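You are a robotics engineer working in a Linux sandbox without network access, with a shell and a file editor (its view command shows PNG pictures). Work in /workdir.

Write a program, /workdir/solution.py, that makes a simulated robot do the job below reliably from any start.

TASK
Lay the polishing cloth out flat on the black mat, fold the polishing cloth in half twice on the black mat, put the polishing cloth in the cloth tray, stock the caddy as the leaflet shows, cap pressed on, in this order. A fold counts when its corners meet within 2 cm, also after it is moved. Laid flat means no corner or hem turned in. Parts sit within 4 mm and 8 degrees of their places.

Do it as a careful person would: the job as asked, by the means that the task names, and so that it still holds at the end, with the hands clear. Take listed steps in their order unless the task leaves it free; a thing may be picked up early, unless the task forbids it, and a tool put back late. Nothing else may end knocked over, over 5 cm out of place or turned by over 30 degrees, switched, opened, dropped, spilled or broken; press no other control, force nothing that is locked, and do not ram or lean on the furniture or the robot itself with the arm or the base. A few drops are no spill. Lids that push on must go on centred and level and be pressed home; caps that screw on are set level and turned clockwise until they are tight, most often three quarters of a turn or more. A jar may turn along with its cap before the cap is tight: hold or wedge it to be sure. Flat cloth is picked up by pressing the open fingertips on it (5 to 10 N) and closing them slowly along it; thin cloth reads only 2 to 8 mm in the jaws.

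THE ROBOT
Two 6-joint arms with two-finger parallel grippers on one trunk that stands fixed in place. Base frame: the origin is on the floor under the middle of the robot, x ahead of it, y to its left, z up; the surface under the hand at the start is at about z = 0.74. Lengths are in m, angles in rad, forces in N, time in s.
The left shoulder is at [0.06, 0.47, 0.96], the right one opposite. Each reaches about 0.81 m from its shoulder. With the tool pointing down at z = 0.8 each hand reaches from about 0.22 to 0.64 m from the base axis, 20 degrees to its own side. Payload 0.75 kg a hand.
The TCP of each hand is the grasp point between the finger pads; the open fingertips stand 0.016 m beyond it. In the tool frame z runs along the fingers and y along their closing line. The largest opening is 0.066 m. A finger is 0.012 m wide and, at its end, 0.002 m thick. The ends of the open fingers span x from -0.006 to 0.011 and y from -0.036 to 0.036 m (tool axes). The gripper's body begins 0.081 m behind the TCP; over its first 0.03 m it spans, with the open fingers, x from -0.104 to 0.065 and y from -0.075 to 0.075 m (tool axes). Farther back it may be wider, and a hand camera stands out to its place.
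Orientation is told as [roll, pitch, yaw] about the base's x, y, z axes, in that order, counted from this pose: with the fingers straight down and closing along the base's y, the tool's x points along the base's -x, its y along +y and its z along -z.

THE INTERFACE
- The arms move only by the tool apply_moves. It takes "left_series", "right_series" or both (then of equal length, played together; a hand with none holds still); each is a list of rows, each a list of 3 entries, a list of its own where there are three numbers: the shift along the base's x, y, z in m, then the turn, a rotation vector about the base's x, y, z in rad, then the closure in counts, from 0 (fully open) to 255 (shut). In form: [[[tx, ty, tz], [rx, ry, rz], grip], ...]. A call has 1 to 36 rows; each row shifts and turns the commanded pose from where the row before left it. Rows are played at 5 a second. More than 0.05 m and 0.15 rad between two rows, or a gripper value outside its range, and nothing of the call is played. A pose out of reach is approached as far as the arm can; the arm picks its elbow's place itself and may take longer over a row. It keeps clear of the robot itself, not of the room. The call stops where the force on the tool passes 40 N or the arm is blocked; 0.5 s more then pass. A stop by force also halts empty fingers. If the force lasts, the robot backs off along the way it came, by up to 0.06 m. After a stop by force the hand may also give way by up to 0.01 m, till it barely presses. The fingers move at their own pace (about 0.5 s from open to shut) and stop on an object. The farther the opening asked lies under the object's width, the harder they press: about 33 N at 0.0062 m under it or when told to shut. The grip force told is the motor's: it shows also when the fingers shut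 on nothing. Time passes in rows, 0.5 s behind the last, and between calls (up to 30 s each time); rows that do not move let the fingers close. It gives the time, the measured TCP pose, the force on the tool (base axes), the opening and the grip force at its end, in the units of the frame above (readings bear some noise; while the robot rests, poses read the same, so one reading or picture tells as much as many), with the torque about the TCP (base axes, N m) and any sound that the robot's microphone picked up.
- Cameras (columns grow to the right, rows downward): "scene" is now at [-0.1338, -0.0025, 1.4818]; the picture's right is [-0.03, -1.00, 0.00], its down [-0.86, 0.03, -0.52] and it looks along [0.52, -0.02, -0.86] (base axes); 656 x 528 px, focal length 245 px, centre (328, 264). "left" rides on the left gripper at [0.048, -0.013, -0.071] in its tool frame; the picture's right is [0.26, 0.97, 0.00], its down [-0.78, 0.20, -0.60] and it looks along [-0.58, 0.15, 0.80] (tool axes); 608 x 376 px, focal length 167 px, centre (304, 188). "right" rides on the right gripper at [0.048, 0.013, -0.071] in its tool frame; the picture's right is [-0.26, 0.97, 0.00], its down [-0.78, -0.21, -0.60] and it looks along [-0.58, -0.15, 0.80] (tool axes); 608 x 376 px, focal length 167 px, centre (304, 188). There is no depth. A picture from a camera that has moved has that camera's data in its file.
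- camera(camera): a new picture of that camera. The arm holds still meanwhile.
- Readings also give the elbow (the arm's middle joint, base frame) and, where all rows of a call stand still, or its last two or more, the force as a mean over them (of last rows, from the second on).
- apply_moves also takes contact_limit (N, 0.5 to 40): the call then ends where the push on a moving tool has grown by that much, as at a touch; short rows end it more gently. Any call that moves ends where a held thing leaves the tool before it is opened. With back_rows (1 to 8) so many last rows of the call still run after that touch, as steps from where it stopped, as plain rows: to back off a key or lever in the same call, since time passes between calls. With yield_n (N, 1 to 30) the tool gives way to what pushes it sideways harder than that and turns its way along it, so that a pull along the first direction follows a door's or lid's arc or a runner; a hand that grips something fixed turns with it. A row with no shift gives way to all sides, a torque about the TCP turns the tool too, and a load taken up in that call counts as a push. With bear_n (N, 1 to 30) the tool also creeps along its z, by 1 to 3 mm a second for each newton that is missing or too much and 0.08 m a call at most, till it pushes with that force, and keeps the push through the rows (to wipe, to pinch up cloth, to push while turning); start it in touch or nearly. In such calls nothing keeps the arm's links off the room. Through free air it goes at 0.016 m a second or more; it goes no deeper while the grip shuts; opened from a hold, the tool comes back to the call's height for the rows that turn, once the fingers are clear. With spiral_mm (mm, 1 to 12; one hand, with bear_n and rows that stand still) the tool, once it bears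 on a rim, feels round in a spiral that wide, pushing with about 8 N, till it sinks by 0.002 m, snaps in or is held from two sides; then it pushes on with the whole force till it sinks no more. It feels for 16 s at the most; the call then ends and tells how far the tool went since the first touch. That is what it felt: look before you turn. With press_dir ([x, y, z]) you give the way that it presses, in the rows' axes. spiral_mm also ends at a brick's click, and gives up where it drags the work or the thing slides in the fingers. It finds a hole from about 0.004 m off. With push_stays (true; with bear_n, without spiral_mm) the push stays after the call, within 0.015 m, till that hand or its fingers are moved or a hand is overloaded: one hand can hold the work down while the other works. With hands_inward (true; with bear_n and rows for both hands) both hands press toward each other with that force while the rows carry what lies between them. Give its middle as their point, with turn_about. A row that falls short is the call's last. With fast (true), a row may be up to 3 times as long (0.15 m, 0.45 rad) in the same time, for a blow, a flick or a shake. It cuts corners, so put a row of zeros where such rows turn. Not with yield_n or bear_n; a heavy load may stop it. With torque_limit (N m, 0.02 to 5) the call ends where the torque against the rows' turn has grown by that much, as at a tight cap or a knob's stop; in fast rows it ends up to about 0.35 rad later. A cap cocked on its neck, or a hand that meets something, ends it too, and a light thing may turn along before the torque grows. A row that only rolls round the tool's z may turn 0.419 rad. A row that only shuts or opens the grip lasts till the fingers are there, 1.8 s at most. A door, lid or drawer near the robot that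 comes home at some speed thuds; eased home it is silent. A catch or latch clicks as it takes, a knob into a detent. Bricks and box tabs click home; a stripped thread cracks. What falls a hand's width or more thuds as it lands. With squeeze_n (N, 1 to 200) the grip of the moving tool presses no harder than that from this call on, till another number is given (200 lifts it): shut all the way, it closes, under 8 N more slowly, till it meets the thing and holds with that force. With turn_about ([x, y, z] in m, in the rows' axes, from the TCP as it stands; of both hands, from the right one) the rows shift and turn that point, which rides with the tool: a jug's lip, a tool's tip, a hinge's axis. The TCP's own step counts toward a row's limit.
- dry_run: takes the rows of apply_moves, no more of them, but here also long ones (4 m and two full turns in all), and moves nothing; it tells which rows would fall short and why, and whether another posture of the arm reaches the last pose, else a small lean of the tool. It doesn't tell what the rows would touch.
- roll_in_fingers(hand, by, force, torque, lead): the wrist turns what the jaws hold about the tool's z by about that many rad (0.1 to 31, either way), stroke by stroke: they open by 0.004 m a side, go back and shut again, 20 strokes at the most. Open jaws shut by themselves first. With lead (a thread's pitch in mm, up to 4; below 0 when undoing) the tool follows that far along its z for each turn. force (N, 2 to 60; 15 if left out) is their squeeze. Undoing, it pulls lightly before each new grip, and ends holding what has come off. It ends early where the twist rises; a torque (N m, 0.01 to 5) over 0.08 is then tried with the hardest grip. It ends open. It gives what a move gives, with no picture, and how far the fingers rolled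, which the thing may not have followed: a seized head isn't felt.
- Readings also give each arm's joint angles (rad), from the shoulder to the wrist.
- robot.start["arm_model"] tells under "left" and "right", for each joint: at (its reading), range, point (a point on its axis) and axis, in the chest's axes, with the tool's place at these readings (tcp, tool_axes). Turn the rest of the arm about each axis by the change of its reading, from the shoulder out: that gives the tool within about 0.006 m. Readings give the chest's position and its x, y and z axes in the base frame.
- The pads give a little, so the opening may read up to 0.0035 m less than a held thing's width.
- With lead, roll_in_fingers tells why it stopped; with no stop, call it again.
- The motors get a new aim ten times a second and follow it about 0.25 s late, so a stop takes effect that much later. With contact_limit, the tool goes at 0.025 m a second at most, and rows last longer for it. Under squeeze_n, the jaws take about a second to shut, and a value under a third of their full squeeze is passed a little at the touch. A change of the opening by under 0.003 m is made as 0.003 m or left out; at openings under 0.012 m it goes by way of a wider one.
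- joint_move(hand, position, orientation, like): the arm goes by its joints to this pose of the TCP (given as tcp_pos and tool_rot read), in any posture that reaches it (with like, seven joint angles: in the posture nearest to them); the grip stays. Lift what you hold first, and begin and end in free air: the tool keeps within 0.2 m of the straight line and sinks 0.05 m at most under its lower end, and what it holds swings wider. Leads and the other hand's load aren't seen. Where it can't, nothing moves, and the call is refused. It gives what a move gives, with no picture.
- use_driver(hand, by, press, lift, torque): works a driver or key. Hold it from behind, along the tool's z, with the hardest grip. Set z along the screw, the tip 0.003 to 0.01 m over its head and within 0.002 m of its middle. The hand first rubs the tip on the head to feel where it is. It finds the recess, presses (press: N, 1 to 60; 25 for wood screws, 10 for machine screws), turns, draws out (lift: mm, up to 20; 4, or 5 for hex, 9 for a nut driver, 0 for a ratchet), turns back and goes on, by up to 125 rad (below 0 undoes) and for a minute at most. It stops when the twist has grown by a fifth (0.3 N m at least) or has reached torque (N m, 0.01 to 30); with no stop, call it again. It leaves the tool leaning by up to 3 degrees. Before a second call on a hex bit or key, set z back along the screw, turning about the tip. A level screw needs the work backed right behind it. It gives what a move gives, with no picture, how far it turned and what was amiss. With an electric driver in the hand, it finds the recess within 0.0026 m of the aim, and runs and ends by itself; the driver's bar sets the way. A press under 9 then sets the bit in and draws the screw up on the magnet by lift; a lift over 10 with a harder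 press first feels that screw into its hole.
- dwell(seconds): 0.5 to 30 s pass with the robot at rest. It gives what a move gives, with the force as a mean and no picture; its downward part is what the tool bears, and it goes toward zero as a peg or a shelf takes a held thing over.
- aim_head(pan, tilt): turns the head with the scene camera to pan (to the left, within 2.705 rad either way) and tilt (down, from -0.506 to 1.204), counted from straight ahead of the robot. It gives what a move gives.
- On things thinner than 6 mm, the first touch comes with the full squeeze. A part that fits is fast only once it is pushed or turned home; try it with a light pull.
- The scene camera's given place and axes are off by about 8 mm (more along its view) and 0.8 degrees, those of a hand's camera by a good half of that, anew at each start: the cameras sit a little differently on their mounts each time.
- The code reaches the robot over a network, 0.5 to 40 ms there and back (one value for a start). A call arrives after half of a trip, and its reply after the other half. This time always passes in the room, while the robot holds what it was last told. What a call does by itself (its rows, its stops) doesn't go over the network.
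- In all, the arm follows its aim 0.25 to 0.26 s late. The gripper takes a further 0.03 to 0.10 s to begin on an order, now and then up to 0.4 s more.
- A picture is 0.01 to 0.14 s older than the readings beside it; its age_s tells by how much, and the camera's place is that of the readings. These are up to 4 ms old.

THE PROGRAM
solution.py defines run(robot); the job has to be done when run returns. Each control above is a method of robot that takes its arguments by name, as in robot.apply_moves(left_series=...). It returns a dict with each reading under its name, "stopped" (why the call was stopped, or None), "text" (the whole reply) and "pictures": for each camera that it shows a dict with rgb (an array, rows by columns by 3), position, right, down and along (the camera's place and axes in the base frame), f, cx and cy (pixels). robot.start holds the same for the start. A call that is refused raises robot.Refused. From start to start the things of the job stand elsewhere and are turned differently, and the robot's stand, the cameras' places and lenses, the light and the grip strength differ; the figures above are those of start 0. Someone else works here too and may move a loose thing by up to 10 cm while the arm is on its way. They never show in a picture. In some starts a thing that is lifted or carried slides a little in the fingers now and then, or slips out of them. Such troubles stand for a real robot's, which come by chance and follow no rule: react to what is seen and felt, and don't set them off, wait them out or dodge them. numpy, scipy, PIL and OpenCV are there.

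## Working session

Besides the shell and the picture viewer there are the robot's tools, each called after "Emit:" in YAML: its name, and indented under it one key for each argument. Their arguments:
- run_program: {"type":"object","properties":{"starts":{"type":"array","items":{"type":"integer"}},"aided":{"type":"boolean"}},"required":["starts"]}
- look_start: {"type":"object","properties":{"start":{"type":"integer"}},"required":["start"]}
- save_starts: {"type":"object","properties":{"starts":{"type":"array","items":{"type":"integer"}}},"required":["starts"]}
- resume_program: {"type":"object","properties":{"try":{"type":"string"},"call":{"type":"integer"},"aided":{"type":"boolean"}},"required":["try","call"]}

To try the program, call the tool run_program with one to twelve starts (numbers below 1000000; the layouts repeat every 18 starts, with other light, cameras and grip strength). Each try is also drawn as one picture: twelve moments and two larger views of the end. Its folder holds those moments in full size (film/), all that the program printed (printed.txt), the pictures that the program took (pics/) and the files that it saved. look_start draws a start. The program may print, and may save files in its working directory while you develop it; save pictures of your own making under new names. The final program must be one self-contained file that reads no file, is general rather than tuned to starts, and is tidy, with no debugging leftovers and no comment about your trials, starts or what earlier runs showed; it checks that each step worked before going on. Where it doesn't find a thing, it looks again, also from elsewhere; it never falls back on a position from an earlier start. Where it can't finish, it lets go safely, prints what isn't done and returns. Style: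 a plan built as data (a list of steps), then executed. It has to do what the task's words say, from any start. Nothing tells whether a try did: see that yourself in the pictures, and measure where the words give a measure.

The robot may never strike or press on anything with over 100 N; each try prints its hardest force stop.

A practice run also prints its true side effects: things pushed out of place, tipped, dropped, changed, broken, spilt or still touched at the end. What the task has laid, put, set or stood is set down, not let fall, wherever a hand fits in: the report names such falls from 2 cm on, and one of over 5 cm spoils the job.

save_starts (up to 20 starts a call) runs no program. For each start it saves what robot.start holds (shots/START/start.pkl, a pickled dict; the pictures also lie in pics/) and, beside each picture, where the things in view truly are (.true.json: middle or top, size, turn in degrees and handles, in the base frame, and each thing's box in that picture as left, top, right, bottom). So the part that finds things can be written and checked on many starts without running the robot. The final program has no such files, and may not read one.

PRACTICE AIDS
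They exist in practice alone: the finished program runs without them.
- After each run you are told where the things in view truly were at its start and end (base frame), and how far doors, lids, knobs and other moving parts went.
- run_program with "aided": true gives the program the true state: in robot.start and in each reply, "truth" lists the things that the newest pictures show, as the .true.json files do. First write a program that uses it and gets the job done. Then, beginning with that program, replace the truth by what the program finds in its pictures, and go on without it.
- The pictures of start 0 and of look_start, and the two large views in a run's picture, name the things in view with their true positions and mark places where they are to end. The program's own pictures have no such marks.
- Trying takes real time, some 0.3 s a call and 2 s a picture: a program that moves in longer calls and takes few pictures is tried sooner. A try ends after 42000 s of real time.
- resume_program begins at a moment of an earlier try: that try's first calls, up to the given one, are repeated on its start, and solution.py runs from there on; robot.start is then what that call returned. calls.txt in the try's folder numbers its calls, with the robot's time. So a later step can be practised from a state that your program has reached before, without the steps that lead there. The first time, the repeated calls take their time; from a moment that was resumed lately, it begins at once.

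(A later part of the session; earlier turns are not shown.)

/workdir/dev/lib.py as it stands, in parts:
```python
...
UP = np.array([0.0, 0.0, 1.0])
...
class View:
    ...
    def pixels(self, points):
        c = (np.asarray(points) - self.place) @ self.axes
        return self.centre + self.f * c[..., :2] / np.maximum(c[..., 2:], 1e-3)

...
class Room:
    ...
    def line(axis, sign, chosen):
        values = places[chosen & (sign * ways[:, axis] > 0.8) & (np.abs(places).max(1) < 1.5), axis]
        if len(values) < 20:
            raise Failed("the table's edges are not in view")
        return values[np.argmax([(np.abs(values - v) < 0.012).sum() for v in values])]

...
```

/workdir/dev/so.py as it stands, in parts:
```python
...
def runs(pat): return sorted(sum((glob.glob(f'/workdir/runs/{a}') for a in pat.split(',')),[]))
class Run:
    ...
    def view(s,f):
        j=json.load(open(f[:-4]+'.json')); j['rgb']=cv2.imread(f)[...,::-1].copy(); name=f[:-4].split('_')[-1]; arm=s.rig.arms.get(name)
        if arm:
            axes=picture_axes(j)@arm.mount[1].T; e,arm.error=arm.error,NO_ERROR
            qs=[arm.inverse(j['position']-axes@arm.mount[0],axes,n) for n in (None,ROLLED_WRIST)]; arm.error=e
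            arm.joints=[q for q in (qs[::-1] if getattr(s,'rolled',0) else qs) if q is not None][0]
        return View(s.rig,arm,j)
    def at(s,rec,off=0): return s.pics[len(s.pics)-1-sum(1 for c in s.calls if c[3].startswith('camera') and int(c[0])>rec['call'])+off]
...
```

```bash
cd /workdir; cat dev/src/45_fold.py
```

```text
# ---------------------------------------------------------------- folding

RIDGE_OPENING = 0.043
RIDGE_WIDTH = 0.016
LONGEST_HALF = 0.144
HANG_HEIGHT = 0.168
LAY_FROM = 0.56
# Way gone, height and tilt of the fingertips while hanging cloth is drawn down on the mat.
LAY = ((0.005, 0.150, 0.55), (0.06, 0.132, 0.50), (0.12, 0.112, 0.38), (0.17, 0.085, 0.22),
       (0.22, 0.048, 0.08), (0.26, 0.015, 0.0))
# The arch lies so far from the strip's end and from its hems, and is raised between two openings.
ARCH_ALONG = 0.045
ARCH_INSET = 0.034
ARCH_OPENINGS = 0.056, 0.040
HEM_SLOPE = 0.60
HEM_OPENING = 0.032
HEM_DEPTH = 0.028
HEM_HEIGHT = 0.002
SPINE_ALONG = 0.042
ROLLED_WRIST = np.array([0.0, 0.0, 0.0, 1.5, 0.0, 0.0])
# Share of the way and height of the fingertips while a fold is turned over, and each hand's roll and bend.
FLIP = ((0.06, 0.032, (0.3, 0.55), (0.6, 1.3)), (0.16, 0.058, (0.75, 0.35), (0.95, 0.85)),
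        (0.28, 0.080, (1.2, 0.15), (1.3, 0.45)), (0.45, 0.090, (1.65, -0.03), (1.65, -0.03)),
        (0.64, 0.080, (2.0, -0.2), (2.0, -0.2)), (0.79, 0.062, (2.3, -0.4), (2.3, -0.4)),
        (0.91, 0.040, (2.7, -0.6), (2.75, -0.6)), (1.0, 0.016, (np.pi, -0.75), (np.pi, -0.8)))
# The carried layers spread when they are let go, so they are laid this much short and this far out.
FLIP_SHORT = -0.005
FLIP_OUT = 0.002
FLIP_PULL = 0.0
RELEASE = 0.016
TRAY_INNER = 0.034
TRAY_SHIFT = 0.017
TRAY_LEAN = 0.3


def tip_pose(tip, axes):
    return tip - axes @ FINGERTIP, axes


def come_down(rig, poses):
    """Brings the fingertips to their poses just above the cloth, and presses them on it."""
    if rig.follow({arm: [pose] for arm, pose in poses.items()}, 0.018):
        raise Failed("a hand struck something")
    rig.settle(poses, 0.0007, 4)
    rig.press(poses, PINCH_FORCE)


def close_slowly(rig, shifts, width, rows):
    rig.nudge(shifts, closure(width), rows)
    rig.open_to(shifts, width)


def raise_ridge(rig, cloth):
    """Both hands gather a ridge on the line that halves the cloth between its near and its far edge."""
    holds = []
    for arm in rig.arms.values():
        out = arm.side * cloth.leftward
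        point = cloth.rim(cloth.centre, out) - 0.022 * out
        point = (cloth.rim(point, cloth.ahead) + cloth.rim(point, -cloth.ahead)) / 2 + 0.003 * cloth.ahead
        holds.append(Hold(arm, point, bearing(-out), 0.35))
        arm.grip = closure(RIDGE_OPENING)
    rig.swing({h.arm: (h.pose(0.05)[0] + [0.0, 0.02 * h.arm.side, 0.0], h.pose()[1]) for h in holds})
    come_down(rig, {hold.arm: hold.pose(0.007) for hold in holds})
    for width in (RIDGE_WIDTH, 0.0):
        close_slowly(rig, {hold.arm: 0 * UP for hold in holds}, width, 7)
        rig.ease(rig.arms.values())
    return holds


def longer_half(rig, hold):
    """How far the cloth reaches from a hand's shut fingers, toward the robot or away from it."""
    view, tip = rig.look(hold.arm), hold.arm.tip
    camera_side = unit(hold.arm.pose[1][:, 0] * [1, 1, 0])
    steps = np.r_[np.arange(-0.2, -0.04, 0.001), np.arange(0.04, 0.2, 0.001)]
    pixels = view.pixels(at_height(tip + 0.008 * camera_side, hold.point[2])
                         + steps[:, None] * np.cross(camera_side, UP))
    return np.abs(steps[is_yellow(colours_at(view.rgb, pixels)) & view.shows(pixels)]).max(initial=0.0)


def hang_and_lay(rig, holds):
    """Lifts the ridge till both halves hang, and draws them down on each other toward the robot."""
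    middle = (rig.left.tip + rig.right.tip) / 2
    spokes = [(hold.arm.tip - middle) * [1, 1, 0] for hold in holds]

    def go(stations, pace):
        carry(rig, {hold.arm: [(np.array([x, middle[1], MAT_TOP + height]) + spoke, rot_y(-tilt) @ hold.pose()[1])
                               for x, height, tilt in stations] for hold, spoke in zip(holds, spokes)}, pace)

    go([(middle[0], HANG_HEIGHT, 0.0)], 0.02)
    span = tauten(rig, apart(*spokes) + 0.006)
    spokes = [span / 2 * unit(spoke) for spoke in spokes]
    go([(LAY_FROM, HANG_HEIGHT, LAY[0][2])], 0.02)
    rig.call("dwell", seconds=1.0)
    go([(LAY_FROM - gone, height, tilt) for gone, height, tilt in LAY], 0.015)
    rig.open_to(rig.arms.values(), 0.03)


def folded_cloth(job, folds):
    """The cloth in the head's picture, where it has the shape of so many clean folds."""
    cloth = Cloth(job.overview(), job.room, MAT_TOP + 0.004 * folds)
    short, long = np.sort(cloth.sides)
    probe(job.rig, 'shape', (short, long, cloth.area))  # DBG
    if not (0.135 < short < 0.175 and abs(long - CLOTH_SIDE / folds) < 0.04 and cloth.area > 0.75 * short * long):
        raise Failed("the cloth's corners do not meet")
    return cloth


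def fold_once(job):
    rig = job.rig
    cloth = Cloth(job.overview(), job.room)
    if not cloth.is_flat:
        raise Failed("the cloth no longer lies flat")
    holds = raise_ridge(rig, cloth)
    probe(rig, 'ridge', [longer_half(rig, hold) for hold in holds])  # DBG
    if any(hold.arm.width < CLOTH_IN_JAWS or longer_half(rig, hold) > LONGEST_HALF for hold in holds):
        spread(rig, {hold.arm: 0 * UP for hold in holds})
        raise Failed("the fingers did not get the cloth's middle")
    hang_and_lay(rig, holds)
    folded_cloth(job, 1)


def turn_strip(job):
    """Slides the halved cloth round by a quarter turn, its hems to the left, and draws it taut."""
    cloth, mat = folded_cloth(job, 1), job.room.mat
    start, goal = at_height(cloth.centre, MAT_TOP), np.array([mat[0] - 0.015, max(mat[1] + 0.02, -0.035), MAT_TOP])
    spokes, turned = np.array([[0.02, 0.12, 0.0], [0.03, -0.11, 0.0]]), np.pi / 2 - cloth.yaw
    routes = stroke_routes({
        arm: [start + s * (goal - start) + rot_z(cloth.yaw + s * (turned + 0.06)) @ spoke * (1 + 0.05 * s)
              for s in np.linspace(0, 1, 10)] for arm, spoke in zip(job.rig.arms.values(), spokes)}, turned)
    if not routes:
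        raise Failed("the halved cloth is out of reach")
    stroke(job.rig, routes)
    cloth = folded_cloth(job, 1)
    if cloth.sides[0] < cloth.sides[1] or abs(cloth.yaw) > 0.2:
        raise Failed("the halved cloth has not turned with the fingers")


def side_axes(arm, inward, slope):
    """Fingers that point inward and down by `slope`, one above the other."""
    z, x = np.cos(slope) * inward - np.sin(slope) * UP, arm.side * np.cross(UP, inward)
    return np.stack([x, np.cross(z, x), z], 1)


def take_hems(rig, strip, along):
    """The right hand arches both layers near the strip's end; the left one reaches in under the arch.
    Tells whether it has got both."""
    left, right, out = rig.left, rig.right, np.cross(UP, along)
    hem = strip.rim(strip.corners[0] + ARCH_ALONG * along - 0.03 * out, out)
    middle = at_height(strip.rim(hem - ARCH_INSET * out, -along), MAT_TOP) + ARCH_ALONG * along
    arch = Hold(right, middle + 0.003 * UP, bearing(out), 0.58)
    axes = side_axes(left, -out, HEM_SLOPE)
    tip = (middle + (ARCH_INSET - HEM_DEPTH) * out - 0.002 * along
           + (HEM_HEIGHT + (HEM_OPENING / 2 + 0.003) * np.cos(HEM_SLOPE)) * UP)
    outside = tip_pose(tip + (HEM_DEPTH + 0.019) * out + 0.004 * UP, axes)
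    left.grip, right.grip = closure(HEM_OPENING), closure(ARCH_OPENINGS[0])
    if left.joints[4] > 0:
        rig.take_posture(left, left.inverse(*tip_pose(tip + [0.02, 0.07, 0.1], axes), ROLLED_WRIST))
    rig.follow({left: [outside]}, 0.018)
    rig.swing({right: arch.pose(0.05)})
    come_down(rig, {right: arch.pose(0.006)})
    close_slowly(rig, {right: 0 * UP}, ARCH_OPENINGS[1], 5)
    probe(rig, 'arch')  # DBG
    for pose in (tip_pose(tip + HEM_DEPTH * out, axes), tip_pose(tip, axes)):
        rig.follow({left: [pose]}, 0.008)
        rig.settle({left: pose}, 0.001, 2)
        probe(rig, 'in')  # DBG
    close_slowly(rig, {left: 0 * UP}, 0.0, 5)
    rig.ease([right])
    rig.follow({right: [(right.place + 0.05 * UP - 0.04 * out, right.pose[1])],
                left: [tip_pose(tip + 0.02 * UP, axes)]}, 0.015)
    view = rig.look(left)
    beneath = at_height(middle, MAT_TOP + 0.002) + np.array(
        [a * along + b * out for a in np.arange(-0.012, 0.024, 0.003) for b in np.arange(0.001, 0.017, 0.003)])
    left_behind = is_yellow(colours_at(view.rgb, view.pixels(beneath))).mean()
    probe(rig, 'lifted', (left_behind, view.pixels(beneath)))  # DBG
    rig.follow({left: [tip_pose(tip, axes)]}, 0.01)
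    if left_behind < 0.4 and left.width > CLOTH_IN_JAWS:
        return True
    rig.open_to([left], HEM_OPENING)
    rig.follow({left: [outside]}, 0.01)
    return False


def scoop_fold(rig, arm, nose, out, axes, thick, inner, shift):
    """One fingertip presses on the layers `inner` behind a fold, the other scoops the fold up."""
    outer = 0.012
    axes = turn(np.cross(UP, out) * np.arcsin(0.6 * thick / (inner + outer))) @ axes
    point = at_height(nose + (outer - inner) / 2 * out, MAT_TOP + 0.7 * thick)
    arm.grip = closure(inner + outer)
    rig.swing({arm: arm.within_reach(point + 0.06 * UP, axes)})
    come_down(rig, {arm: arm.within_reach(point + 0.007 * UP, axes)})
    close_slowly(rig, {arm: -shift * out}, 0.0, 7)
    rig.ease([arm])
    if arm.width < CLOTH_IN_JAWS:
        raise Failed("the fingers did not pick the fold up")


def flip_pose(arm, tip, out, roll, bend):
    """Fingers that hold the cloth from the side, bent against its plane, and rolled over with it."""
    return tip_pose(tip, turn(roll * out) @ side_axes(arm, -arm.side * out, bend))


def flip_route(arm, out, goal):
    """A hand's poses in an arc to the goal, rolling as far as its wrist allows."""
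    stations = [(at_height(arm.tip + share * (goal - arm.tip), MAT_TOP + height), *hands[HANDS.index(arm.name)])
                for share, height, *hands in FLIP]
    end, _, last_bend = stations[-1]
    for most in np.arange(np.pi, 2.4, -0.04):
        last = flip_pose(arm, end, out, most, last_bend)
        joints = arm.inverse(*last, arm.joints)
        if joints is not None and joints[2] > 0.6 and -2.92 < joints[5] < 1.0:
            return [flip_pose(arm, tip, out, min(roll, most - 0.15), bend) for tip, roll, bend in stations[:-1]] + [last]
    raise Failed("the far end of the halved cloth is out of reach")


def turn_over(rig, out, goals):
    """Both hands take the strip's end over to their goals."""
    routes = {arm: flip_route(arm, out, goal) for arm, goal in goals.items()}
    for first in range(0, len(FLIP), 2):
        if rig.follow({arm: route[first:first + 2] for arm, route in routes.items()}, 0.018):
            raise Failed("the hands were stopped while they turned the fold over")
        first == 2 and probe(rig, 'mid')  # DBG
    rig.settle({arm: route[-1] for arm, route in routes.items()}, 0.001, 2)


def draw_out(rig):
    """Opens the jaws a little and draws the fingers out from between the layers."""
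    arms = rig.arms.values()
    rig.open_to(arms, RELEASE)
    rig.follow({arm: [(arm.place - 0.05 * arm.pose[1][:, 2], arm.pose[1])] for arm in arms}, 0.01)
    rig.follow({arm: [(arm.place + [-0.04, 0.02 * arm.side, 0.09], arm.pose[1] @ rot_z(0.6 * arm.side))]
                for arm in arms})


def fold_again(job):
    rig = job.rig
    job.park()
    for _ in range(4):
        job.park(rig.right)
        strip = Cloth(rig.look(), job.room, MAT_TOP + 0.004)
        along = unit(at_height(strip.corners[3] - strip.corners[0], 0.0))
        probe(rig, 'before', strip.corners)  # DBG
        if take_hems(rig, strip, along):
            break
    else:
        raise Failed("the fingers did not get both layers of the halved cloth")
    out = np.cross(UP, along)
    end = strip.rim(strip.corners[1] + 0.03 * (along + out), -along)
    scoop_fold(rig, rig.right, strip.rim(end + SPINE_ALONG * along, -out), -out, tool_axes(bearing(-along), 0.25),
               0.003, 0.03, 0.014)
    far = Cloth(rig.look(), job.room, MAT_TOP + 0.004).corners
    probe(rig, 'spine', far)  # DBG
    goal = far[3] - (ARCH_ALONG + FLIP_SHORT) * along + (FLIP_OUT - HEM_DEPTH) * out
    shift = (((far[2] - rig.right.tip) @ along - SPINE_ALONG - FLIP_SHORT) * along
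             + ((goal - rig.left.tip) @ out - FLIP_PULL) * out)
    turn_over(rig, out, {rig.left: goal, rig.right: rig.right.tip + shift})
    probe(rig, 'held')  # DBG
    draw_out(rig)
    folded_cloth(job, 2)


def put_in_tray(job):
    """Grips the folded side and draws the cloth over the tray's rim, so that its layers never hang apart."""
    rig, arm = job.rig, job.rig.right
    cloth = folded_cloth(job, 2)
    tray, yaw = find_tray(rig.look(), job.room)
    scoop_fold(rig, arm, cloth.rim(cloth.centre, -cloth.leftward), -cloth.leftward, tool_axes(cloth.yaw, TRAY_LEAN),
               0.0046, TRAY_INNER, TRAY_SHIFT)
    probe(rig, 'picked')  # DBG
    axes, way = tool_axes(yaw, TRAY_LEAN), heading(yaw - np.pi / 2)
    tips = [at_height(arm.tip + 0.04 * way, TABLE + 0.045)]
    tips += [tray + gone * way + height * UP for gone, height in ((-0.04, 0.041), (0.025, 0.02), (0.06, 0.016))]
    carry(rig, {arm: [(tip, axes) for tip in tips]}, 0.015)
    rig.open_to([arm], 0.024)
    cloth = folded_cloth(job, 2)
    tray, yaw = find_tray(rig.look(), job.room)
    if np.abs((cloth.outline - tray) @ rot_z(yaw))[:, :2].max() > TRAY_SIDE / 2 + 0.005:
        raise Failed("the cloth does not lie within the tray")
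```

```bash
cd /workdir; cat dev/x47.py; cat dev/hd.py; cat dev/xc.py
```

```text
# near, far (from the strip's end), closing, inset
ARCHES = [(0.017, 0.073, 0.016, 0.034), (0.017, 0.073, 0.010, 0.034), (0.010, 0.076, 0.016, 0.034), (0.017, 0.073, 0.016, 0.020),
          (-0.005, 0.058, 0.020, 0.034), (-0.005, 0.058, 0.026, 0.034), (-0.005, 0.058, 0.020, 0.022), (0.010, 0.076, 0.024, 0.034)]
def arch_test(job, k):
    rig = job.rig; left, right = rig.left, rig.right
    near, far, closing, inset = ARCHES[k]
    job.park(right)
    strip = Cloth(rig.look(), job.room, MAT_TOP + 0.004)
    along = unit(at_height(strip.corners[3] - strip.corners[0], 0.0)); out = np.cross(UP, along)
    hem = strip.rim(strip.corners[0] + 0.04 * along - 0.03 * out, out)
    end = at_height(strip.rim(hem - inset * out, -along), MAT_TOP)
    middle = end + (near + far) / 2 * along
    raxes = turn(-0.003 / (far - near) * (near < 0) * out) @ tool_axes(bearing(out), 0.58)
    axes = side_axes(left, -out, HEM_SLOPE)
    tip = end + 0.01 * along + (inset + 0.025) * out + 0.018 * UP
    left.grip, right.grip = closure(HEM_OPENING), closure(far - near)
    if left.joints[4] > 0:
        rig.take_posture(left, left.inverse(*tip_pose(tip + [0.04, 0.05, 0.1], axes), ROLLED_WRIST))
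    rig.follow({left: [tip_pose(tip, axes)]}, 0.018)
    rig.swing({right: tip_pose(middle + 0.05 * UP, raxes)})
    come_down(rig, {right: tip_pose(middle + 0.009 * UP, raxes)})
    close_slowly(rig, {right: 0 * UP}, far - near - closing, 5)
    rig.look(); rig.look(left)
    record(stage='f2', tag='front', k=k, c=truth(), end=end, along=along, inset=inset, call=NCALL[0], R=right.tip, w=right.width)
    if near < 0:
        rig.ease([right]); rig.follow({right: [tip_pose(middle + 0.03 * UP, raxes)]}, 0.015)
        rig.open_to([right], 0.036); raxes = tool_axes(bearing(out), 0.58)
        come_down(rig, {right: tip_pose(end + 0.036 * along + 0.012 * UP, raxes)})
        close_slowly(rig, {right: 0 * UP}, 0.05, 5)
    else:
        close_slowly(rig, {right: 0 * UP}, far - near, 5)
    rig.ease([right]); rig.follow({right: [(right.place + 0.05 * UP - 0.04 * out, right.pose[1])]}, 0.015)
def main(robot):
    V = variant(); say('V%d' % V); STOP[0] = True
    try:
        job = JOB[0] = Job(Spy(robot)); undone = execute(job, PLAN[:6]); job.park()
        for k in ([4, 0, 1, 2, 5, 3, 6, 7], [0, 2, 1, 3, 7, 4, 5, 6])[V % 2]:
            arch_test(job, k)
        rig = job.rig; job.park(rig.right); rig.look(); gaps('turn')
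    except SystemError: pass
    finally: print(' | '.join(LINE))
# hd.py RUN[,RUN] tag offset cols x0 x1 y0 y1 scale: picture `offset` after the probe's own, all probes of that tag
import sys,glob,os,cv2,pickle,numpy as np
run,tag,off=sys.argv[1:4]; cols,x0,x1,y0,y1=map(int,sys.argv[4:9]); sc=float(sys.argv[9]); ims=[]
for r in sorted(sum((glob.glob(f'/workdir/runs/{a}') for a in run.split(',')),[])):
    calls=[l.split() for l in open(r+'/calls.txt')]; pics=sorted(glob.glob(r+'/pics/*.png'),key=lambda f:int(os.path.basename(f).split('_')[0]))
    for x in pickle.load(open(r+'/res.pkl','rb')):
        if x['tag']!=tag: continue
        n=sum(1 for c in calls if c[3].startswith('camera') and int(c[0])>x['call']); f=pics[len(pics)-1-n+int(off)]; im=cv2.imread(f)
        if 'scene' not in f: im=im[::-1,::-1]
        im=cv2.resize(np.ascontiguousarray(im[y0:y1,x0:x1]),None,fx=sc,fy=sc,interpolation=cv2.INTER_CUBIC); im=(255*(im/255)**.7).astype(np.uint8)
        cv2.putText(im,r[-3:]+' '+tag,(2,14),0,.45,(0,0,255),1); ims.append(im)
while len(ims)%cols: ims.append(ims[0]*0)
cv2.imwrite('/workdir/v/a.png',np.vstack([np.hstack(ims[i:i+cols]) for i in range(0,len(ims),cols)]))
JOB = [None]; ORDER = [None]; STAGE = ['']; RES = []; LINE = []; PICS = []; PROBES = ['arch', 'lifted', 'spine', 'held', 'picked']; STOP = [True]; TIMES = [0]
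X, Y = np.eye(3)[:2]
SHORT = {'lay the cloth out flat': 'flat', 'fold the cloth in half': 'f1', 'turn the halved cloth': 'turn', 'fold the cloth in half again': 'f2', 'put the cloth in the tray': 'tray'}
def say(*a): LINE.append(' '.join(map(str, a)))
def note(*a): say(*a)
def report(job, cl, on_mat): TIMES[0] += 1
def record(**k): RES.append(k); pickle.dump(RES, open('res.pkl', 'wb'))
def truth(job=None): return mine(JOB[0], TRUTH['polishing cloth']['own_corners'])[ORDER[0] or [0, 1, 2, 3]]
def set_order():
    """nl, nr, fr, fl of the flat cloth"""
    ORDER[0] = None; c = truth(); m = c.mean(0)
    ORDER[0] = [int(np.argmax((c - m) @ d)) for d in ([-1, 1, 0], [-1, -1, 0], [1, -1, 0], [1, 1, 0])]; TRUTH['order'] = ORDER[0]
def gaps(tag):
    c = truth()
    if tag[:2] in ('f1', 'tu'): say('%s %d,%d' % (tag, *mm([apart(c[3], c[0]), apart(c[2], c[1])])))
    else:
        c = c[[1, 2, 3, 0]]; d = c - c[0]
        say('%s x %d %d %d y %d %d %d W%d' % (tag, *mm(d[1:, 0]), *mm(d[1:, 1]), mm(max(np.linalg.norm(a - b) for a in c for b in c))))
def probe(rig, tag, extra=None):
    L, R = rig.left, rig.right
    if tag in PROBES or tag in PICS: rig.look()
    record(stage=STAGE[0], tag=tag, c=truth(), L=L.tip, R=R.tip, w=(L.width, R.width), extra=extra, call=NCALL[0])
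    if tag in PICS: rig.look(L); rig.look(R)
    if tag == 'lifted': say('s%.1f' % extra[0])
    if tag == 'picked': say('w%.1f' % (R.width * 1e3))
def stage_end(job, step, trouble=None):
    name = SHORT.get(step.name); STAGE[0] = {'flat': 'f1', 'f1': 'turn', 'turn': 'f2', 'f2': 'tray'}.get(name, STAGE[0])
    if trouble:
        say('FAIL@%d' % NCALL[0])
        if STOP[0] and name in ('turn', 'f2', 'tray') or name == 'f1' and 'meet' in str(trouble) and STOP[0]: clear_hands(job); job.rig.look(); gaps(name); record(stage=name, tag='end', c=truth(), call=NCALL[0]); raise SystemError
        return
    if name or step.name == 'measure the table':
        job.overview()
        if name == 'flat': set_order(); say('flat%d' % TIMES[0])
        elif name and name != 'f1': gaps('%s@%d' % (name, NCALL[0]))
        record(stage=name, tag='end', c=truth(), call=NCALL[0]); save_state(job)
def resume(robot, path):
    job = JOB[0] = load_state(robot, '/workdir/runs/' + path); ORDER[0] = TRUTH.get('order'); return job
def true_at(job, name): return mine(job, TRUTH[name]['centre'])
def probe_caddy(*a): pass
def probe_seat(*a): pass
def probe_cap(*a): pass
def probe_seen(*a): pass
def probe_held(*a): pass
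def seated(job):
    job.overview(); c = TRUTH['cleaning caddy']; cd = Caddy(at_height(c['centre'], c['foot_top_z'][0]), np.radians(c['yaw']))
    say('END', *['%s%s' % (k.name[-4:], mm(np.array(TRUTH[k.name]['centre']) - cd.seat(k).at(k.height / 2))) + (' t%d' % TRUTH[k.name]['tilt']) * (TRUTH[k.name]['tilt'] > 3) for k in KINDS if k.name in TRUTH])
```

```bash
cd /workdir; python3 dev/hd.py '106_*' front 0 8 0 608 0 376 0.4; ls runs | grep ^106; cat runs/106_*399/printed.txt | head
```

```text
106_start397
106_start399
106_start402
106_start405
106_start408
106_start411
V4 | flat4 | turn@135 6,5 | turn 9,2
```

View /workdir/v/a.png

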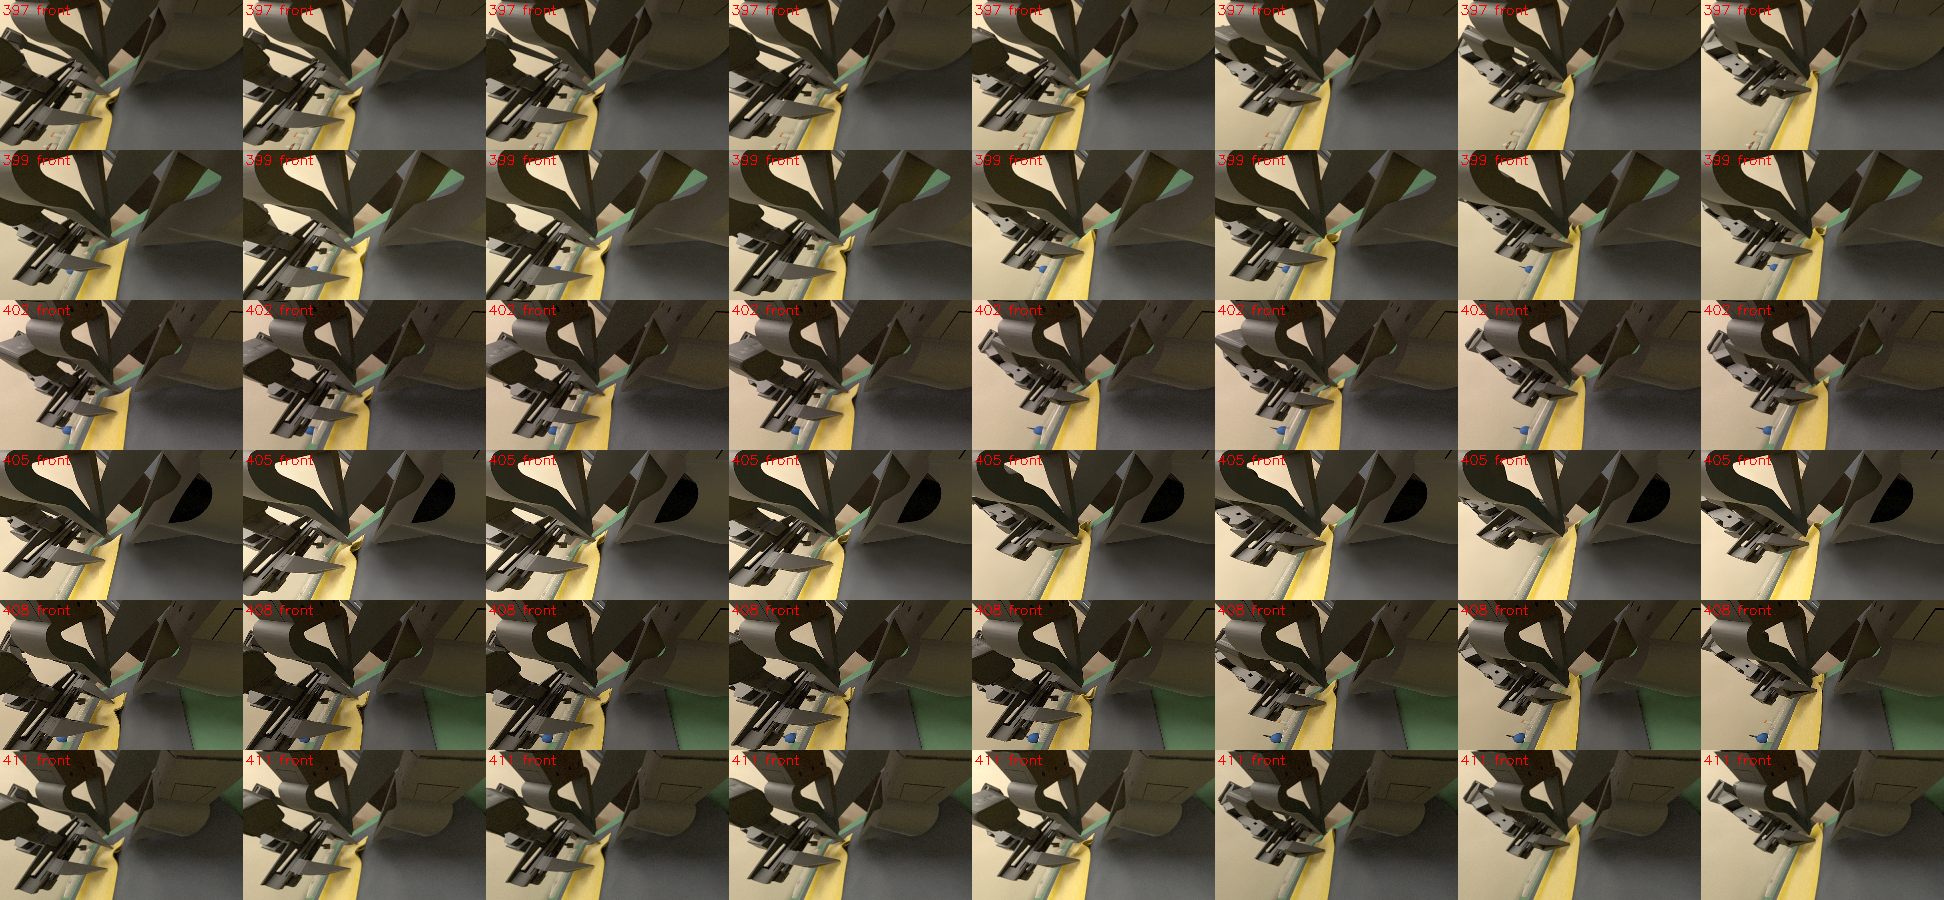

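```bash
cd /workdir; cat dev/so.py; cat dev/src/00_base.py; cat dev/src/10_arm.py
```

```text
# offline scene views of runs
import sys,glob,os,json,pickle; sys.path.insert(0,'/workdir/dev')
import lib
from lib import *
np.set_printoptions(precision=3,suppress=True,linewidth=190)
lib.probe=lib.report=lambda *a:0; lib.note=lambda *a:0
def runs(pat): return sorted(sum((glob.glob(f'/workdir/runs/{a}') for a in pat.split(',')),[]))
class Run:
    def __init__(s,r):
        s.r=r; s.name=r.split('/')[-1].replace('start',''); st=sorted(glob.glob(r+'/state*.pkl'),key=lambda f:int(f.split('state')[-1][:-4]))
        s.ok=bool(st)
        if not st: return
        room,se,arms,s.truth,_=pickle.load(open(st[-1],'rb'))
        class Rb: start=pickle.load(open('/workdir/shots/0/start.pkl','rb'))
        s.rig=Rig(Rb); s.rig.scene_error=se; s.room=Room(room)
        for h,a in s.rig.arms.items(): a.error,a.mount=arms[h][:2]
        s.pics=sorted(glob.glob(r+'/pics/*.png'),key=lambda f:int(os.path.basename(f).split('_')[0]))
        s.scenes=[f for f in s.pics if 'scene' in f and int(os.path.basename(f).split('_')[0])>5]
        s.calls=[l.split() for l in open(r+'/calls.txt') if l.split() and l.split()[0].isdigit()]
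        s.res=pickle.load(open(r+'/res.pkl','rb')) if os.path.exists(r+'/res.pkl') else []
    def view(s,f):
        j=json.load(open(f[:-4]+'.json')); j['rgb']=cv2.imread(f)[...,::-1].copy(); name=f[:-4].split('_')[-1]; arm=s.rig.arms.get(name)
        if arm:
            axes=picture_axes(j)@arm.mount[1].T; e,arm.error=arm.error,NO_ERROR
            qs=[arm.inverse(j['position']-axes@arm.mount[0],axes,n) for n in (None,ROLLED_WRIST)]; arm.error=e
            arm.joints=[q for q in (qs[::-1] if getattr(s,'rolled',0) else qs) if q is not None][0]
        return View(s.rig,arm,j)
    def at(s,rec,off=0): return s.pics[len(s.pics)-1-sum(1 for c in s.calls if c[3].startswith('camera') and int(c[0])>rec['call'])+off]
    def mine(s,p): return s.room.mat+(np.asarray(p)-s.truth['black mat*']['top'])@rot_z(s.room.mat_yaw).T
"""Fold the polishing cloth, put it in its tray and stock the cleaning caddy."""
import itertools
from dataclasses import dataclass
from functools import partial
from operator import itemgetter
from typing import Callable

import cv2
import numpy as np
from scipy import ndimage
from scipy.optimize import least_squares
from scipy.spatial.transform import Rotation

TABLE = 0.74
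MAT_TOP = TABLE + 0.002
MAT_SIDE = 0.42
UP = np.array([0.0, 0.0, 1.0])
HANDS = ("left", "right")
first_item = itemgetter(0)


class Failed(Exception):
    """A step that did not work."""


# ---------------------------------------------------------------- geometry

def rot_z(a):
    c, s = np.cos(a), np.sin(a)
    return np.array([[c, -s, 0.0], [s, c, 0.0], [0.0, 0.0, 1.0]])


def rot_y(a):
    c, s = np.cos(a), np.sin(a)
    return np.array([[c, 0.0, s], [0.0, 1.0, 0.0], [-s, 0.0, c]])


def turn(vector):
    return cv2.Rodrigues(np.asarray(vector, float))[0]


def turn_vector(matrix):
    return Rotation.from_matrix(matrix).as_rotvec()


def unit(v):
    v = np.asarray(v, float)
    return v / max(np.linalg.norm(v), 1e-12)


def wrap(a):
    return (a + np.pi) % (2 * np.pi) - np.pi


def bearing(v):
    return np.arctan2(v[1], v[0])


def heading(a):
    return np.array([np.cos(a), np.sin(a), 0.0])


def quarters(yaw):
    """The four ways of a square turned by `yaw`: back, right, ahead, left."""
    return np.array([heading(yaw + k * np.pi / 2) for k in (2, 3, 0, 1)])


def at_height(p, z):
    return np.array([p[0], p[1], z])


def apart(a, b):
    """Level distance of two places."""
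    return float(np.hypot(a[0] - b[0], a[1] - b[1]))


FINGERS_DOWN = np.diag([-1.0, 1.0, -1.0])


def tool_axes(yaw, lean=0.0):
    """Fingers closing level, across the way `yaw`, and leaning that way by `lean`."""
    return rot_z(yaw) @ rot_y(-lean) @ FINGERS_DOWN


# ---------------------------------------------------------------- arms

UPPER_ARM = np.array([0.05955, 0.0, 0.3])
FOREARM = 0.3
HAND_LENGTH = 0.1997
JOINT_LOW = np.array([-3.0, -1.75, 0.36, -3.0, -1.75, -2.98])
JOINT_HIGH = np.array([3.0, 1.19, 3.04, 3.0, 2.12, 2.98])
JOINT_PLAY = np.array([2.0, 8.5, 6.0, 1.0, 2.0, 3.5]) * 1e-3
JOINT_STIFFNESS = np.array([90.0, 205.0, 265.0, 45.0, 105.0, 20.0])
ARM_ERROR_SPREAD = np.r_[[0.008] * 3, [0.006] * 2, 0.015, 0.008, 0.008, [0.04] * 3,
                         [0.006] * 3, [0.006] * 3]
NO_ERROR = np.zeros(len(ARM_ERROR_SPREAD))
OPENING = 0.066
FINGERTIP = np.array([0.0035, 0.0, 0.016])
# The hand as balls in the tool's frame: x, y, z, radius. A finger's y counts from its pad.
FINGER_BALLS = np.array([[0.003, 0.001, 0.011, 0.005], [0.003, 0.004, -0.002, 0.007],
                         [0.002, 0.008, -0.020, 0.011], [0.0, 0.013, -0.042, 0.018],
                         [0.0, 0.016, -0.066, 0.022]])
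HAND_BALLS = np.array([[0.0, 0.048, -0.100, 0.030], [0.0, -0.048, -0.100, 0.030],
                       [0.0, 0.0, -0.105, 0.038], [0.052, 0.0, -0.078, 0.022],
                       [-0.050, 0.0, -0.135, 0.030], [-0.095, 0.012, -0.125, 0.032],
                       [-0.095, -0.012, -0.125, 0.032], [0.0, 0.0, -0.150, 0.040]])


def read_axes(angles):
    return Rotation.from_euler("xyz", angles).as_matrix() @ FINGERS_DOWN


def picture_axes(picture):
    u, _, v = np.linalg.svd(np.stack([picture["right"], picture["down"], picture["along"]], 1))
    return u @ v


class Arm:
    """Kinematics of one arm. `error` holds the shoulder's shift and tilt, the joints'
    offsets and the shift and turn of the camera's mount."""

    def __init__(self, name, start):
        self.name = name
        self.side = 1 if name == "left" else -1
        self.shoulder = np.add(start["chest position"], start["arm_model"][name]["point"][1])
        self.error = NO_ERROR
        self.lead = np.zeros(6)
        self.push = np.zeros(6)
        self.grip = 0
        self.read(start)
        picture = start["pictures"][name]
        place, axes = self.forward(self.joints, NO_ERROR)
        self.mount = axes.T @ (picture["position"] - place), axes.T @ picture_axes(picture)

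    def read(self, reply):
        q, s = reply[self.name + "_joint angles"], -self.side
        self.joints = self.refine(np.array([s * q[0], q[1], q[3], s * q[4], q[5], s * q[6]]),
                                  reply[self.name + "_tcp_pos"],
                                  read_axes(reply[self.name + "_tool_rot"]))
        self.width = reply[self.name + "_width"]
        self.force = np.array(reply[self.name + "_contact_force"])

    def refine(self, joints, place, axes):
        """Coarse joint readings, sharpened by the pose read with them."""
        def miss(q):
            p, r = self.forward(q, NO_ERROR)
            return np.r_[p - place, 0.2 * turn_vector(r @ axes.T)]
        now = miss(joints)
        slope = np.stack([(miss(joints + d) - now) / 1e-5 for d in 1e-5 * np.eye(6)], 1)
        return joints - np.linalg.solve(slope.T @ slope + 1e-3 * np.eye(6), slope.T @ now)

    def chain(self, joints, error=None):
        """Elbow, wrist and the tool's axes."""
        e = self.error if error is None else error
        q = joints + e[5:11]
        waist = turn([e[3], e[4], 0.0]) @ rot_z(q[0])
        elbow = self.shoulder + e[:3] + waist @ rot_y(q[1]) @ UPPER_ARM
        forearm = waist @ rot_y(q[1] + q[2])
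        axes = forearm @ rot_z(q[3]) @ rot_y(q[4]) @ rot_z(q[5])
        return elbow, elbow + FOREARM * forearm[:, 2], axes

    def forward(self, joints, error=None):
        _, wrist, axes = self.chain(joints, error)
        return wrist + HAND_LENGTH * axes[:, 2], axes

    def camera_pose(self, joints, error=None):
        e = self.error if error is None else error
        place, axes = self.forward(joints, e)
        return place + axes @ (self.mount[0] + e[11:14]), axes @ turn(e[14:17]) @ self.mount[1]

    def inverse(self, place, axes, near=None):
        """Joint readings for a true pose, the wrist unrolled or else nearest to `near`."""
        e = self.error
        base = turn([e[3], e[4], 0.0])
        wrist = base.T @ (place - HAND_LENGTH * axes[:, 2] - self.shoulder - e[:3])
        upper, span = np.linalg.norm(UPPER_ARM), np.linalg.norm(wrist)
        cosine = (span ** 2 - upper ** 2 - FOREARM ** 2) / (2 * upper * FOREARM)
        if abs(cosine) >= 1:
            return None
        bend, crook = np.arccos(cosine), np.arctan2(UPPER_ARM[0], UPPER_ARM[2])
        waist = bearing(wrist)
        lift = (np.arctan2(np.hypot(wrist[0], wrist[1]), wrist[2]) - crook
                - np.arctan2(FOREARM * np.sin(bend), upper + FOREARM * cosine))
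        m = (base @ rot_z(waist) @ rot_y(lift + bend + crook)).T @ axes
        roll, pitch = np.arctan2(m[1, 2], m[0, 2]), np.arccos(np.clip(m[2, 2], -1, 1))
        options = []
        for r, p in ((roll, pitch), (wrap(roll + np.pi), -pitch)):
            rest = (rot_z(r) @ rot_y(p)).T @ m
            options.append(np.array([waist, lift, bend + crook, r, p, bearing(rest[:, 0])]) - e[5:11])
        best = min(options, key=lambda q: abs(q[3] - (0.0 if near is None else near[3])))
        return best if (best > JOINT_LOW).all() and (best < JOINT_HIGH).all() else None

    @property
    def pose(self):
        return self.forward(self.joints)

    @property
    def place(self):
        return self.pose[0]

    @property
    def tip(self):
        place, axes = self.pose
        return place + axes @ FINGERTIP

    def give(self, force, offset):
        """How far the soft joints give when the tool's point `offset` pushes with `force`."""
        poses = [self.forward(self.joints + d) for d in np.r_[np.zeros((1, 6)), 1e-5 * np.eye(6)]]
        points = np.array([place + axes @ offset for place, axes in poses])
        return (points[1:] - points[0]) @ force / 1e-5 / JOINT_STIFFNESS

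    def balls(self, joints, width):
        """Middles and radii of balls that fill the fingers, the hand and the forearm."""
        elbow, wrist, axes = self.chain(joints)
        finger = FINGER_BALLS + [0.0, width / 2, 0.0, 0.0]
        hand = np.r_[finger, finger * [1, -1, 1, 1], HAND_BALLS]
        middles = wrist + (hand[:, :3] + [0.0, 0.0, HAND_LENGTH]) @ axes.T
        return np.r_[middles, np.linspace(wrist, elbow, 6)], np.r_[hand[:, 3], [0.05] * 6]

    def outward(self, place):
        return bearing(np.asarray(place)[:2] - self.shoulder[:2])

    def strain(self, pose):
        """Grows as a pose nears full stretch, a straight wrist or a joint's end."""
        q = self.inverse(*pose)
        if q is None or q[2] < 0.42:
            return np.inf
        return (4 * max(0.0, 0.75 - q[2]) + 4 * max(0.0, 0.4 - q[4]) + 0.2 * abs(q[3])
                + max(0.0, abs(q[5]) - 2.2))

    def within_reach(self, point, axes, offset=FINGERTIP):
        """The pose with the tool's point `offset` at `point`, leaning outward if it has to."""
        hinge = np.cross(heading(self.outward(point)), UP)
        for elbow, lean in itertools.product((0.55, 0.4), np.arange(0.0, 1.0, 0.03)):
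            leaning = turn(lean * hinge) @ axes
            joints = self.inverse(point - leaning @ offset, leaning)
            if joints is not None and joints[2] > elbow:
                return point - leaning @ offset, leaning
        raise Failed(f"a place is out of the {self.name} arm's reach")


def gap_between(a, b):
    """The least gap of two sets of balls."""
    return float((np.linalg.norm(a[0][:, None] - b[0], axis=2) - a[1][:, None] - b[1]).min())


def closure(width):
    return int(round(np.clip(255 * (1 - width / OPENING), 0, 255)))


def blend(a, b, share):
    return a[0] + share * (b[0] - a[0]), turn(share * turn_vector(b[1] @ a[1].T)) @ a[1]


def steps_between(a, b, pace):
    """Rows needed from one pose to the next at `pace` metres a row."""
    spin = np.linalg.norm(turn_vector(b[1] @ a[1].T))
    return max(np.linalg.norm(b[0] - a[0]) / pace, spin / min(0.11, 6 * pace))


class Rig:
    """The robot, moved in true poses."""

    def __init__(self, robot):
        self.robot = robot
        self.arms = {name: Arm(name, robot.start) for name in HANDS}
        self.left, self.right = self.arms["left"], self.arms["right"]
        self.scene_error = np.zeros(6)
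        self.snaps = 0

    def call(self, control, **arguments):
        try:
            reply = getattr(self.robot, control)(**arguments)
        except self.robot.Refused as refusal:
            raise Failed(f"the robot refused a move ({refusal})") from None
        self.snaps += "snap" in reply["text"].partition("heard:")[2].partition("\n")[0]
        for arm in self.arms.values():
            arm.read(reply)
            if reply["stopped"]:
                arm.push, arm.lead = np.zeros(6), np.zeros(6)
        return reply

    def rows(self, arm, path):
        """Rows along a joint path, led by the joints' friction."""
        rows, before = [], arm.joints
        aim = arm.forward(before + arm.lead, NO_ERROR)
        for joints in path:
            arm.lead = np.clip(arm.lead + 8 * (joints - before), -JOINT_PLAY, JOINT_PLAY)
            place, axes = arm.forward(joints + arm.lead, NO_ERROR)
            shift, spin = place - aim[0], turn_vector(axes @ aim[1].T)
            share = min(1.0, 0.0495 / (np.linalg.norm(shift) + 1e-9),
                        0.148 / (np.linalg.norm(spin) + 1e-9))
            rows.append([(share * shift).tolist(), (share * spin).tolist(), arm.grip])
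            aim, before = (aim[0] + share * shift, turn(share * spin) @ aim[1]), joints
        return rows

    def play(self, paths, **options):
        """Runs joint paths of equal length; tells why they were stopped, if they were."""
        series = {arm.name + "_series": self.rows(arm, path) for arm, path in paths.items()}
        for first in range(0, len(next(iter(series.values()))), 36):
            part = {name: rows[first:first + 36] for name, rows in series.items()}
            stopped = self.call("apply_moves", **part, **options)["stopped"]
            if stopped:
                return stopped
        return None

    def follow(self, routes, pace=0.025, **options):
        """Straight lines through each arm's poses, the arms keeping in step."""
        poses = {arm: [arm.pose] + list(route) for arm, route in routes.items()}
        paths = {arm: [arm.joints] for arm in routes}
        for leg in range(len(next(iter(routes.values())))):
            count = max(steps_between(p[leg], p[leg + 1], pace) for p in poses.values())
            count = max(1, int(np.ceil(count - 0.05)))
            for (arm, p), k in itertools.product(poses.items(), range(1, count + 1)):
                joints = arm.inverse(*blend(p[leg], p[leg + 1], k / count), near=paths[arm][-1])
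                if joints is None and k == count:
                    raise Failed(f"a place is out of the {arm.name} arm's reach")
                paths[arm].append(paths[arm][-1] if joints is None else joints)
        return self.play({arm: path[1:] for arm, path in paths.items()}, **options)

    def settle(self, goals, within=0.001, tries=4):
        """Corrects what the soft joints have left undone."""
        for _ in range(tries):
            off = {arm: [goal] for arm, goal in goals.items()
                   if steps_between(arm.pose, goal, within) > 1}
            if not off or self.follow(off):
                break

    def swing(self, goals, pace=0.04):
        """Goes by the joints, through free air."""
        ends = {arm: arm.inverse(*goal) for arm, goal in goals.items()}
        if any(end is None for end in ends.values()):
            raise Failed("a place is out of reach")
        plain = {arm: end for arm, end in ends.items() if min(arm.joints[4], end[4]) > 0.12}
        count = 1
        for arm, end in plain.items():
            poses = [arm.forward(q) for q in np.linspace(arm.joints, end, 9)]
            longest = max(steps_between(a, b, pace) for a, b in zip(poses, poses[1:]))
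            count = max(count, int(np.ceil(8 * longest)))
        if plain and self.play({arm: np.linspace(arm.joints, end, count + 1)[1:] for arm, end in plain.items()}):
            raise Failed("a hand was stopped on its way")
        for arm, end in ends.items():
            if arm not in plain or np.abs(arm.joints - end).max() > 0.3:
                self.take_posture(arm, end)

    def take_posture(self, arm, joints):
        place, axes = arm.forward(joints, NO_ERROR)
        q, s, before = joints.tolist(), -arm.side, arm.joints
        self.call("joint_move", hand=arm.name, position=place.tolist(),
                  orientation=Rotation.from_matrix(axes @ FINGERS_DOWN).as_euler("xyz").tolist(),
                  like=[s * q[0], q[1], 0.0, q[2], s * q[3], q[4], s * q[5]])
        arm.lead = JOINT_PLAY * np.sign(joints - before)
        if np.linalg.norm(arm.place - arm.forward(joints)[0]) > 0.04:
            raise Failed(f"the {arm.name} arm did not arrive")

    def stand(self, closures, **options):
        """Rows that only work the fingers."""
        series = {}
        for arm, values in closures.items():
            series[arm.name + "_series"] = [[[0, 0, 0], [0, 0, 0], int(v)] for v in values]
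            arm.grip = int(values[-1])
        return self.call("apply_moves", **series, **options)

    def bear(self, forces, offset=FINGERTIP):
        """Aims the joints so far beyond where they are that the tools push straight, without drift."""
        series = {}
        for arm, force in forces.items():
            push = arm.give(force, offset)
            old, new = (arm.forward(arm.joints + q, NO_ERROR) for q in (arm.push, push))
            count = int(np.ceil(steps_between(old, new, 0.006))) + 1
            row = [((new[0] - old[0]) / count).tolist(), (turn_vector(new[1] @ old[1].T) / count).tolist(), arm.grip]
            series[arm], arm.push = [row] * count, push
        length = max(map(len, series.values())) + 2
        return self.call("apply_moves", **{
            arm.name + "_series": rows + [[[0, 0, 0], [0, 0, 0], arm.grip]] * (length - len(rows))
            for arm, rows in series.items()})["stopped"]

    def press(self, arms, force, offset=FINGERTIP):
        """Comes down from just above a surface till each tool bears on it with about `force`."""
        asked = dict.fromkeys(arms, 0.0)
        missing = dict.fromkeys(arms, force + 2.0)
        for _ in range(6):
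            asked = {arm: asked[arm] + missing[arm] for arm in missing}
            if self.bear({arm: -value * UP for arm, value in asked.items()}, offset):
                raise Failed("a hand struck something")
            missing = {arm: force - arm.force[2] for arm in asked if abs(force - arm.force[2]) > 0.2 * force}
            if not missing:
                break

    def ease(self, arms):
        self.bear({arm: np.zeros(3) for arm in arms})

    def nudge(self, shifts, closures=None, rows=2):
        """Shifts the commanded poses, whatever the hands touch, while the fingers go to `closures`."""
        series = {}
        for arm, shift in shifts.items():
            last = arm.grip if closures is None else closures
            grips, arm.grip = np.linspace(arm.grip, last, rows + 1)[1:], last
            series[arm.name + "_series"] = [[(shift / rows).tolist(), [0, 0, 0], int(g)] for g in grips]
        return self.call("apply_moves", **series)["stopped"]

    def open_to(self, arms, width):
        self.stand({arm: [closure(width)] * 2 for arm in arms})

    def look(self, arm=None):
        """A picture from a hand's camera, or else from the head's."""
        name = arm.name if arm else "scene"
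        picture = self.robot.camera(camera=name)["pictures"][name]
        return View(self, arm, picture)
```

```bash
cd /workdir; cat > dev/s1.py <<'E'
from so import *
rows=[]
for r in runs(sys.argv[1]):
    R=Run(r); R.rolled=1; ims={}
    for x in R.res:
        if x['tag']!='front': continue
        v=R.view(R.at(x,0)); al=x['along']; out=np.cross(UP,al)
        a,z=np.meshgrid(np.arange(-0.015,0.095,0.0005),np.arange(0.04,-0.012,-0.0005))
        P=x['end']+x['inset']*out+a[...,None]*al+z[...,None]*UP
        px=v.pixels(P.reshape(-1,3)).reshape(*a.shape,2).astype(np.float32)
        im=cv2.remap(v.rgb[...,::-1].copy(),px[...,0],px[...,1],cv2.INTER_CUBIC); im=(255*(im/255)**.6).astype(np.uint8)
        for t in range(0,90,10): cv2.line(im,(30+2*t,98),(30+2*t,104),(0,0,255),1)
        cv2.putText(im,'%s k%d'%(r[-3:],x['k']),(2,12),0,.4,(0,0,255),1); ims[x['k']]=im
    rows.append(np.hstack([ims.get(k,im*0) for k in range(8)]))
cv2.imwrite('/workdir/v/a.png',np.vstack(rows))
E
python3 dev/s1.py '106_*'
```

```text
(no output)
```

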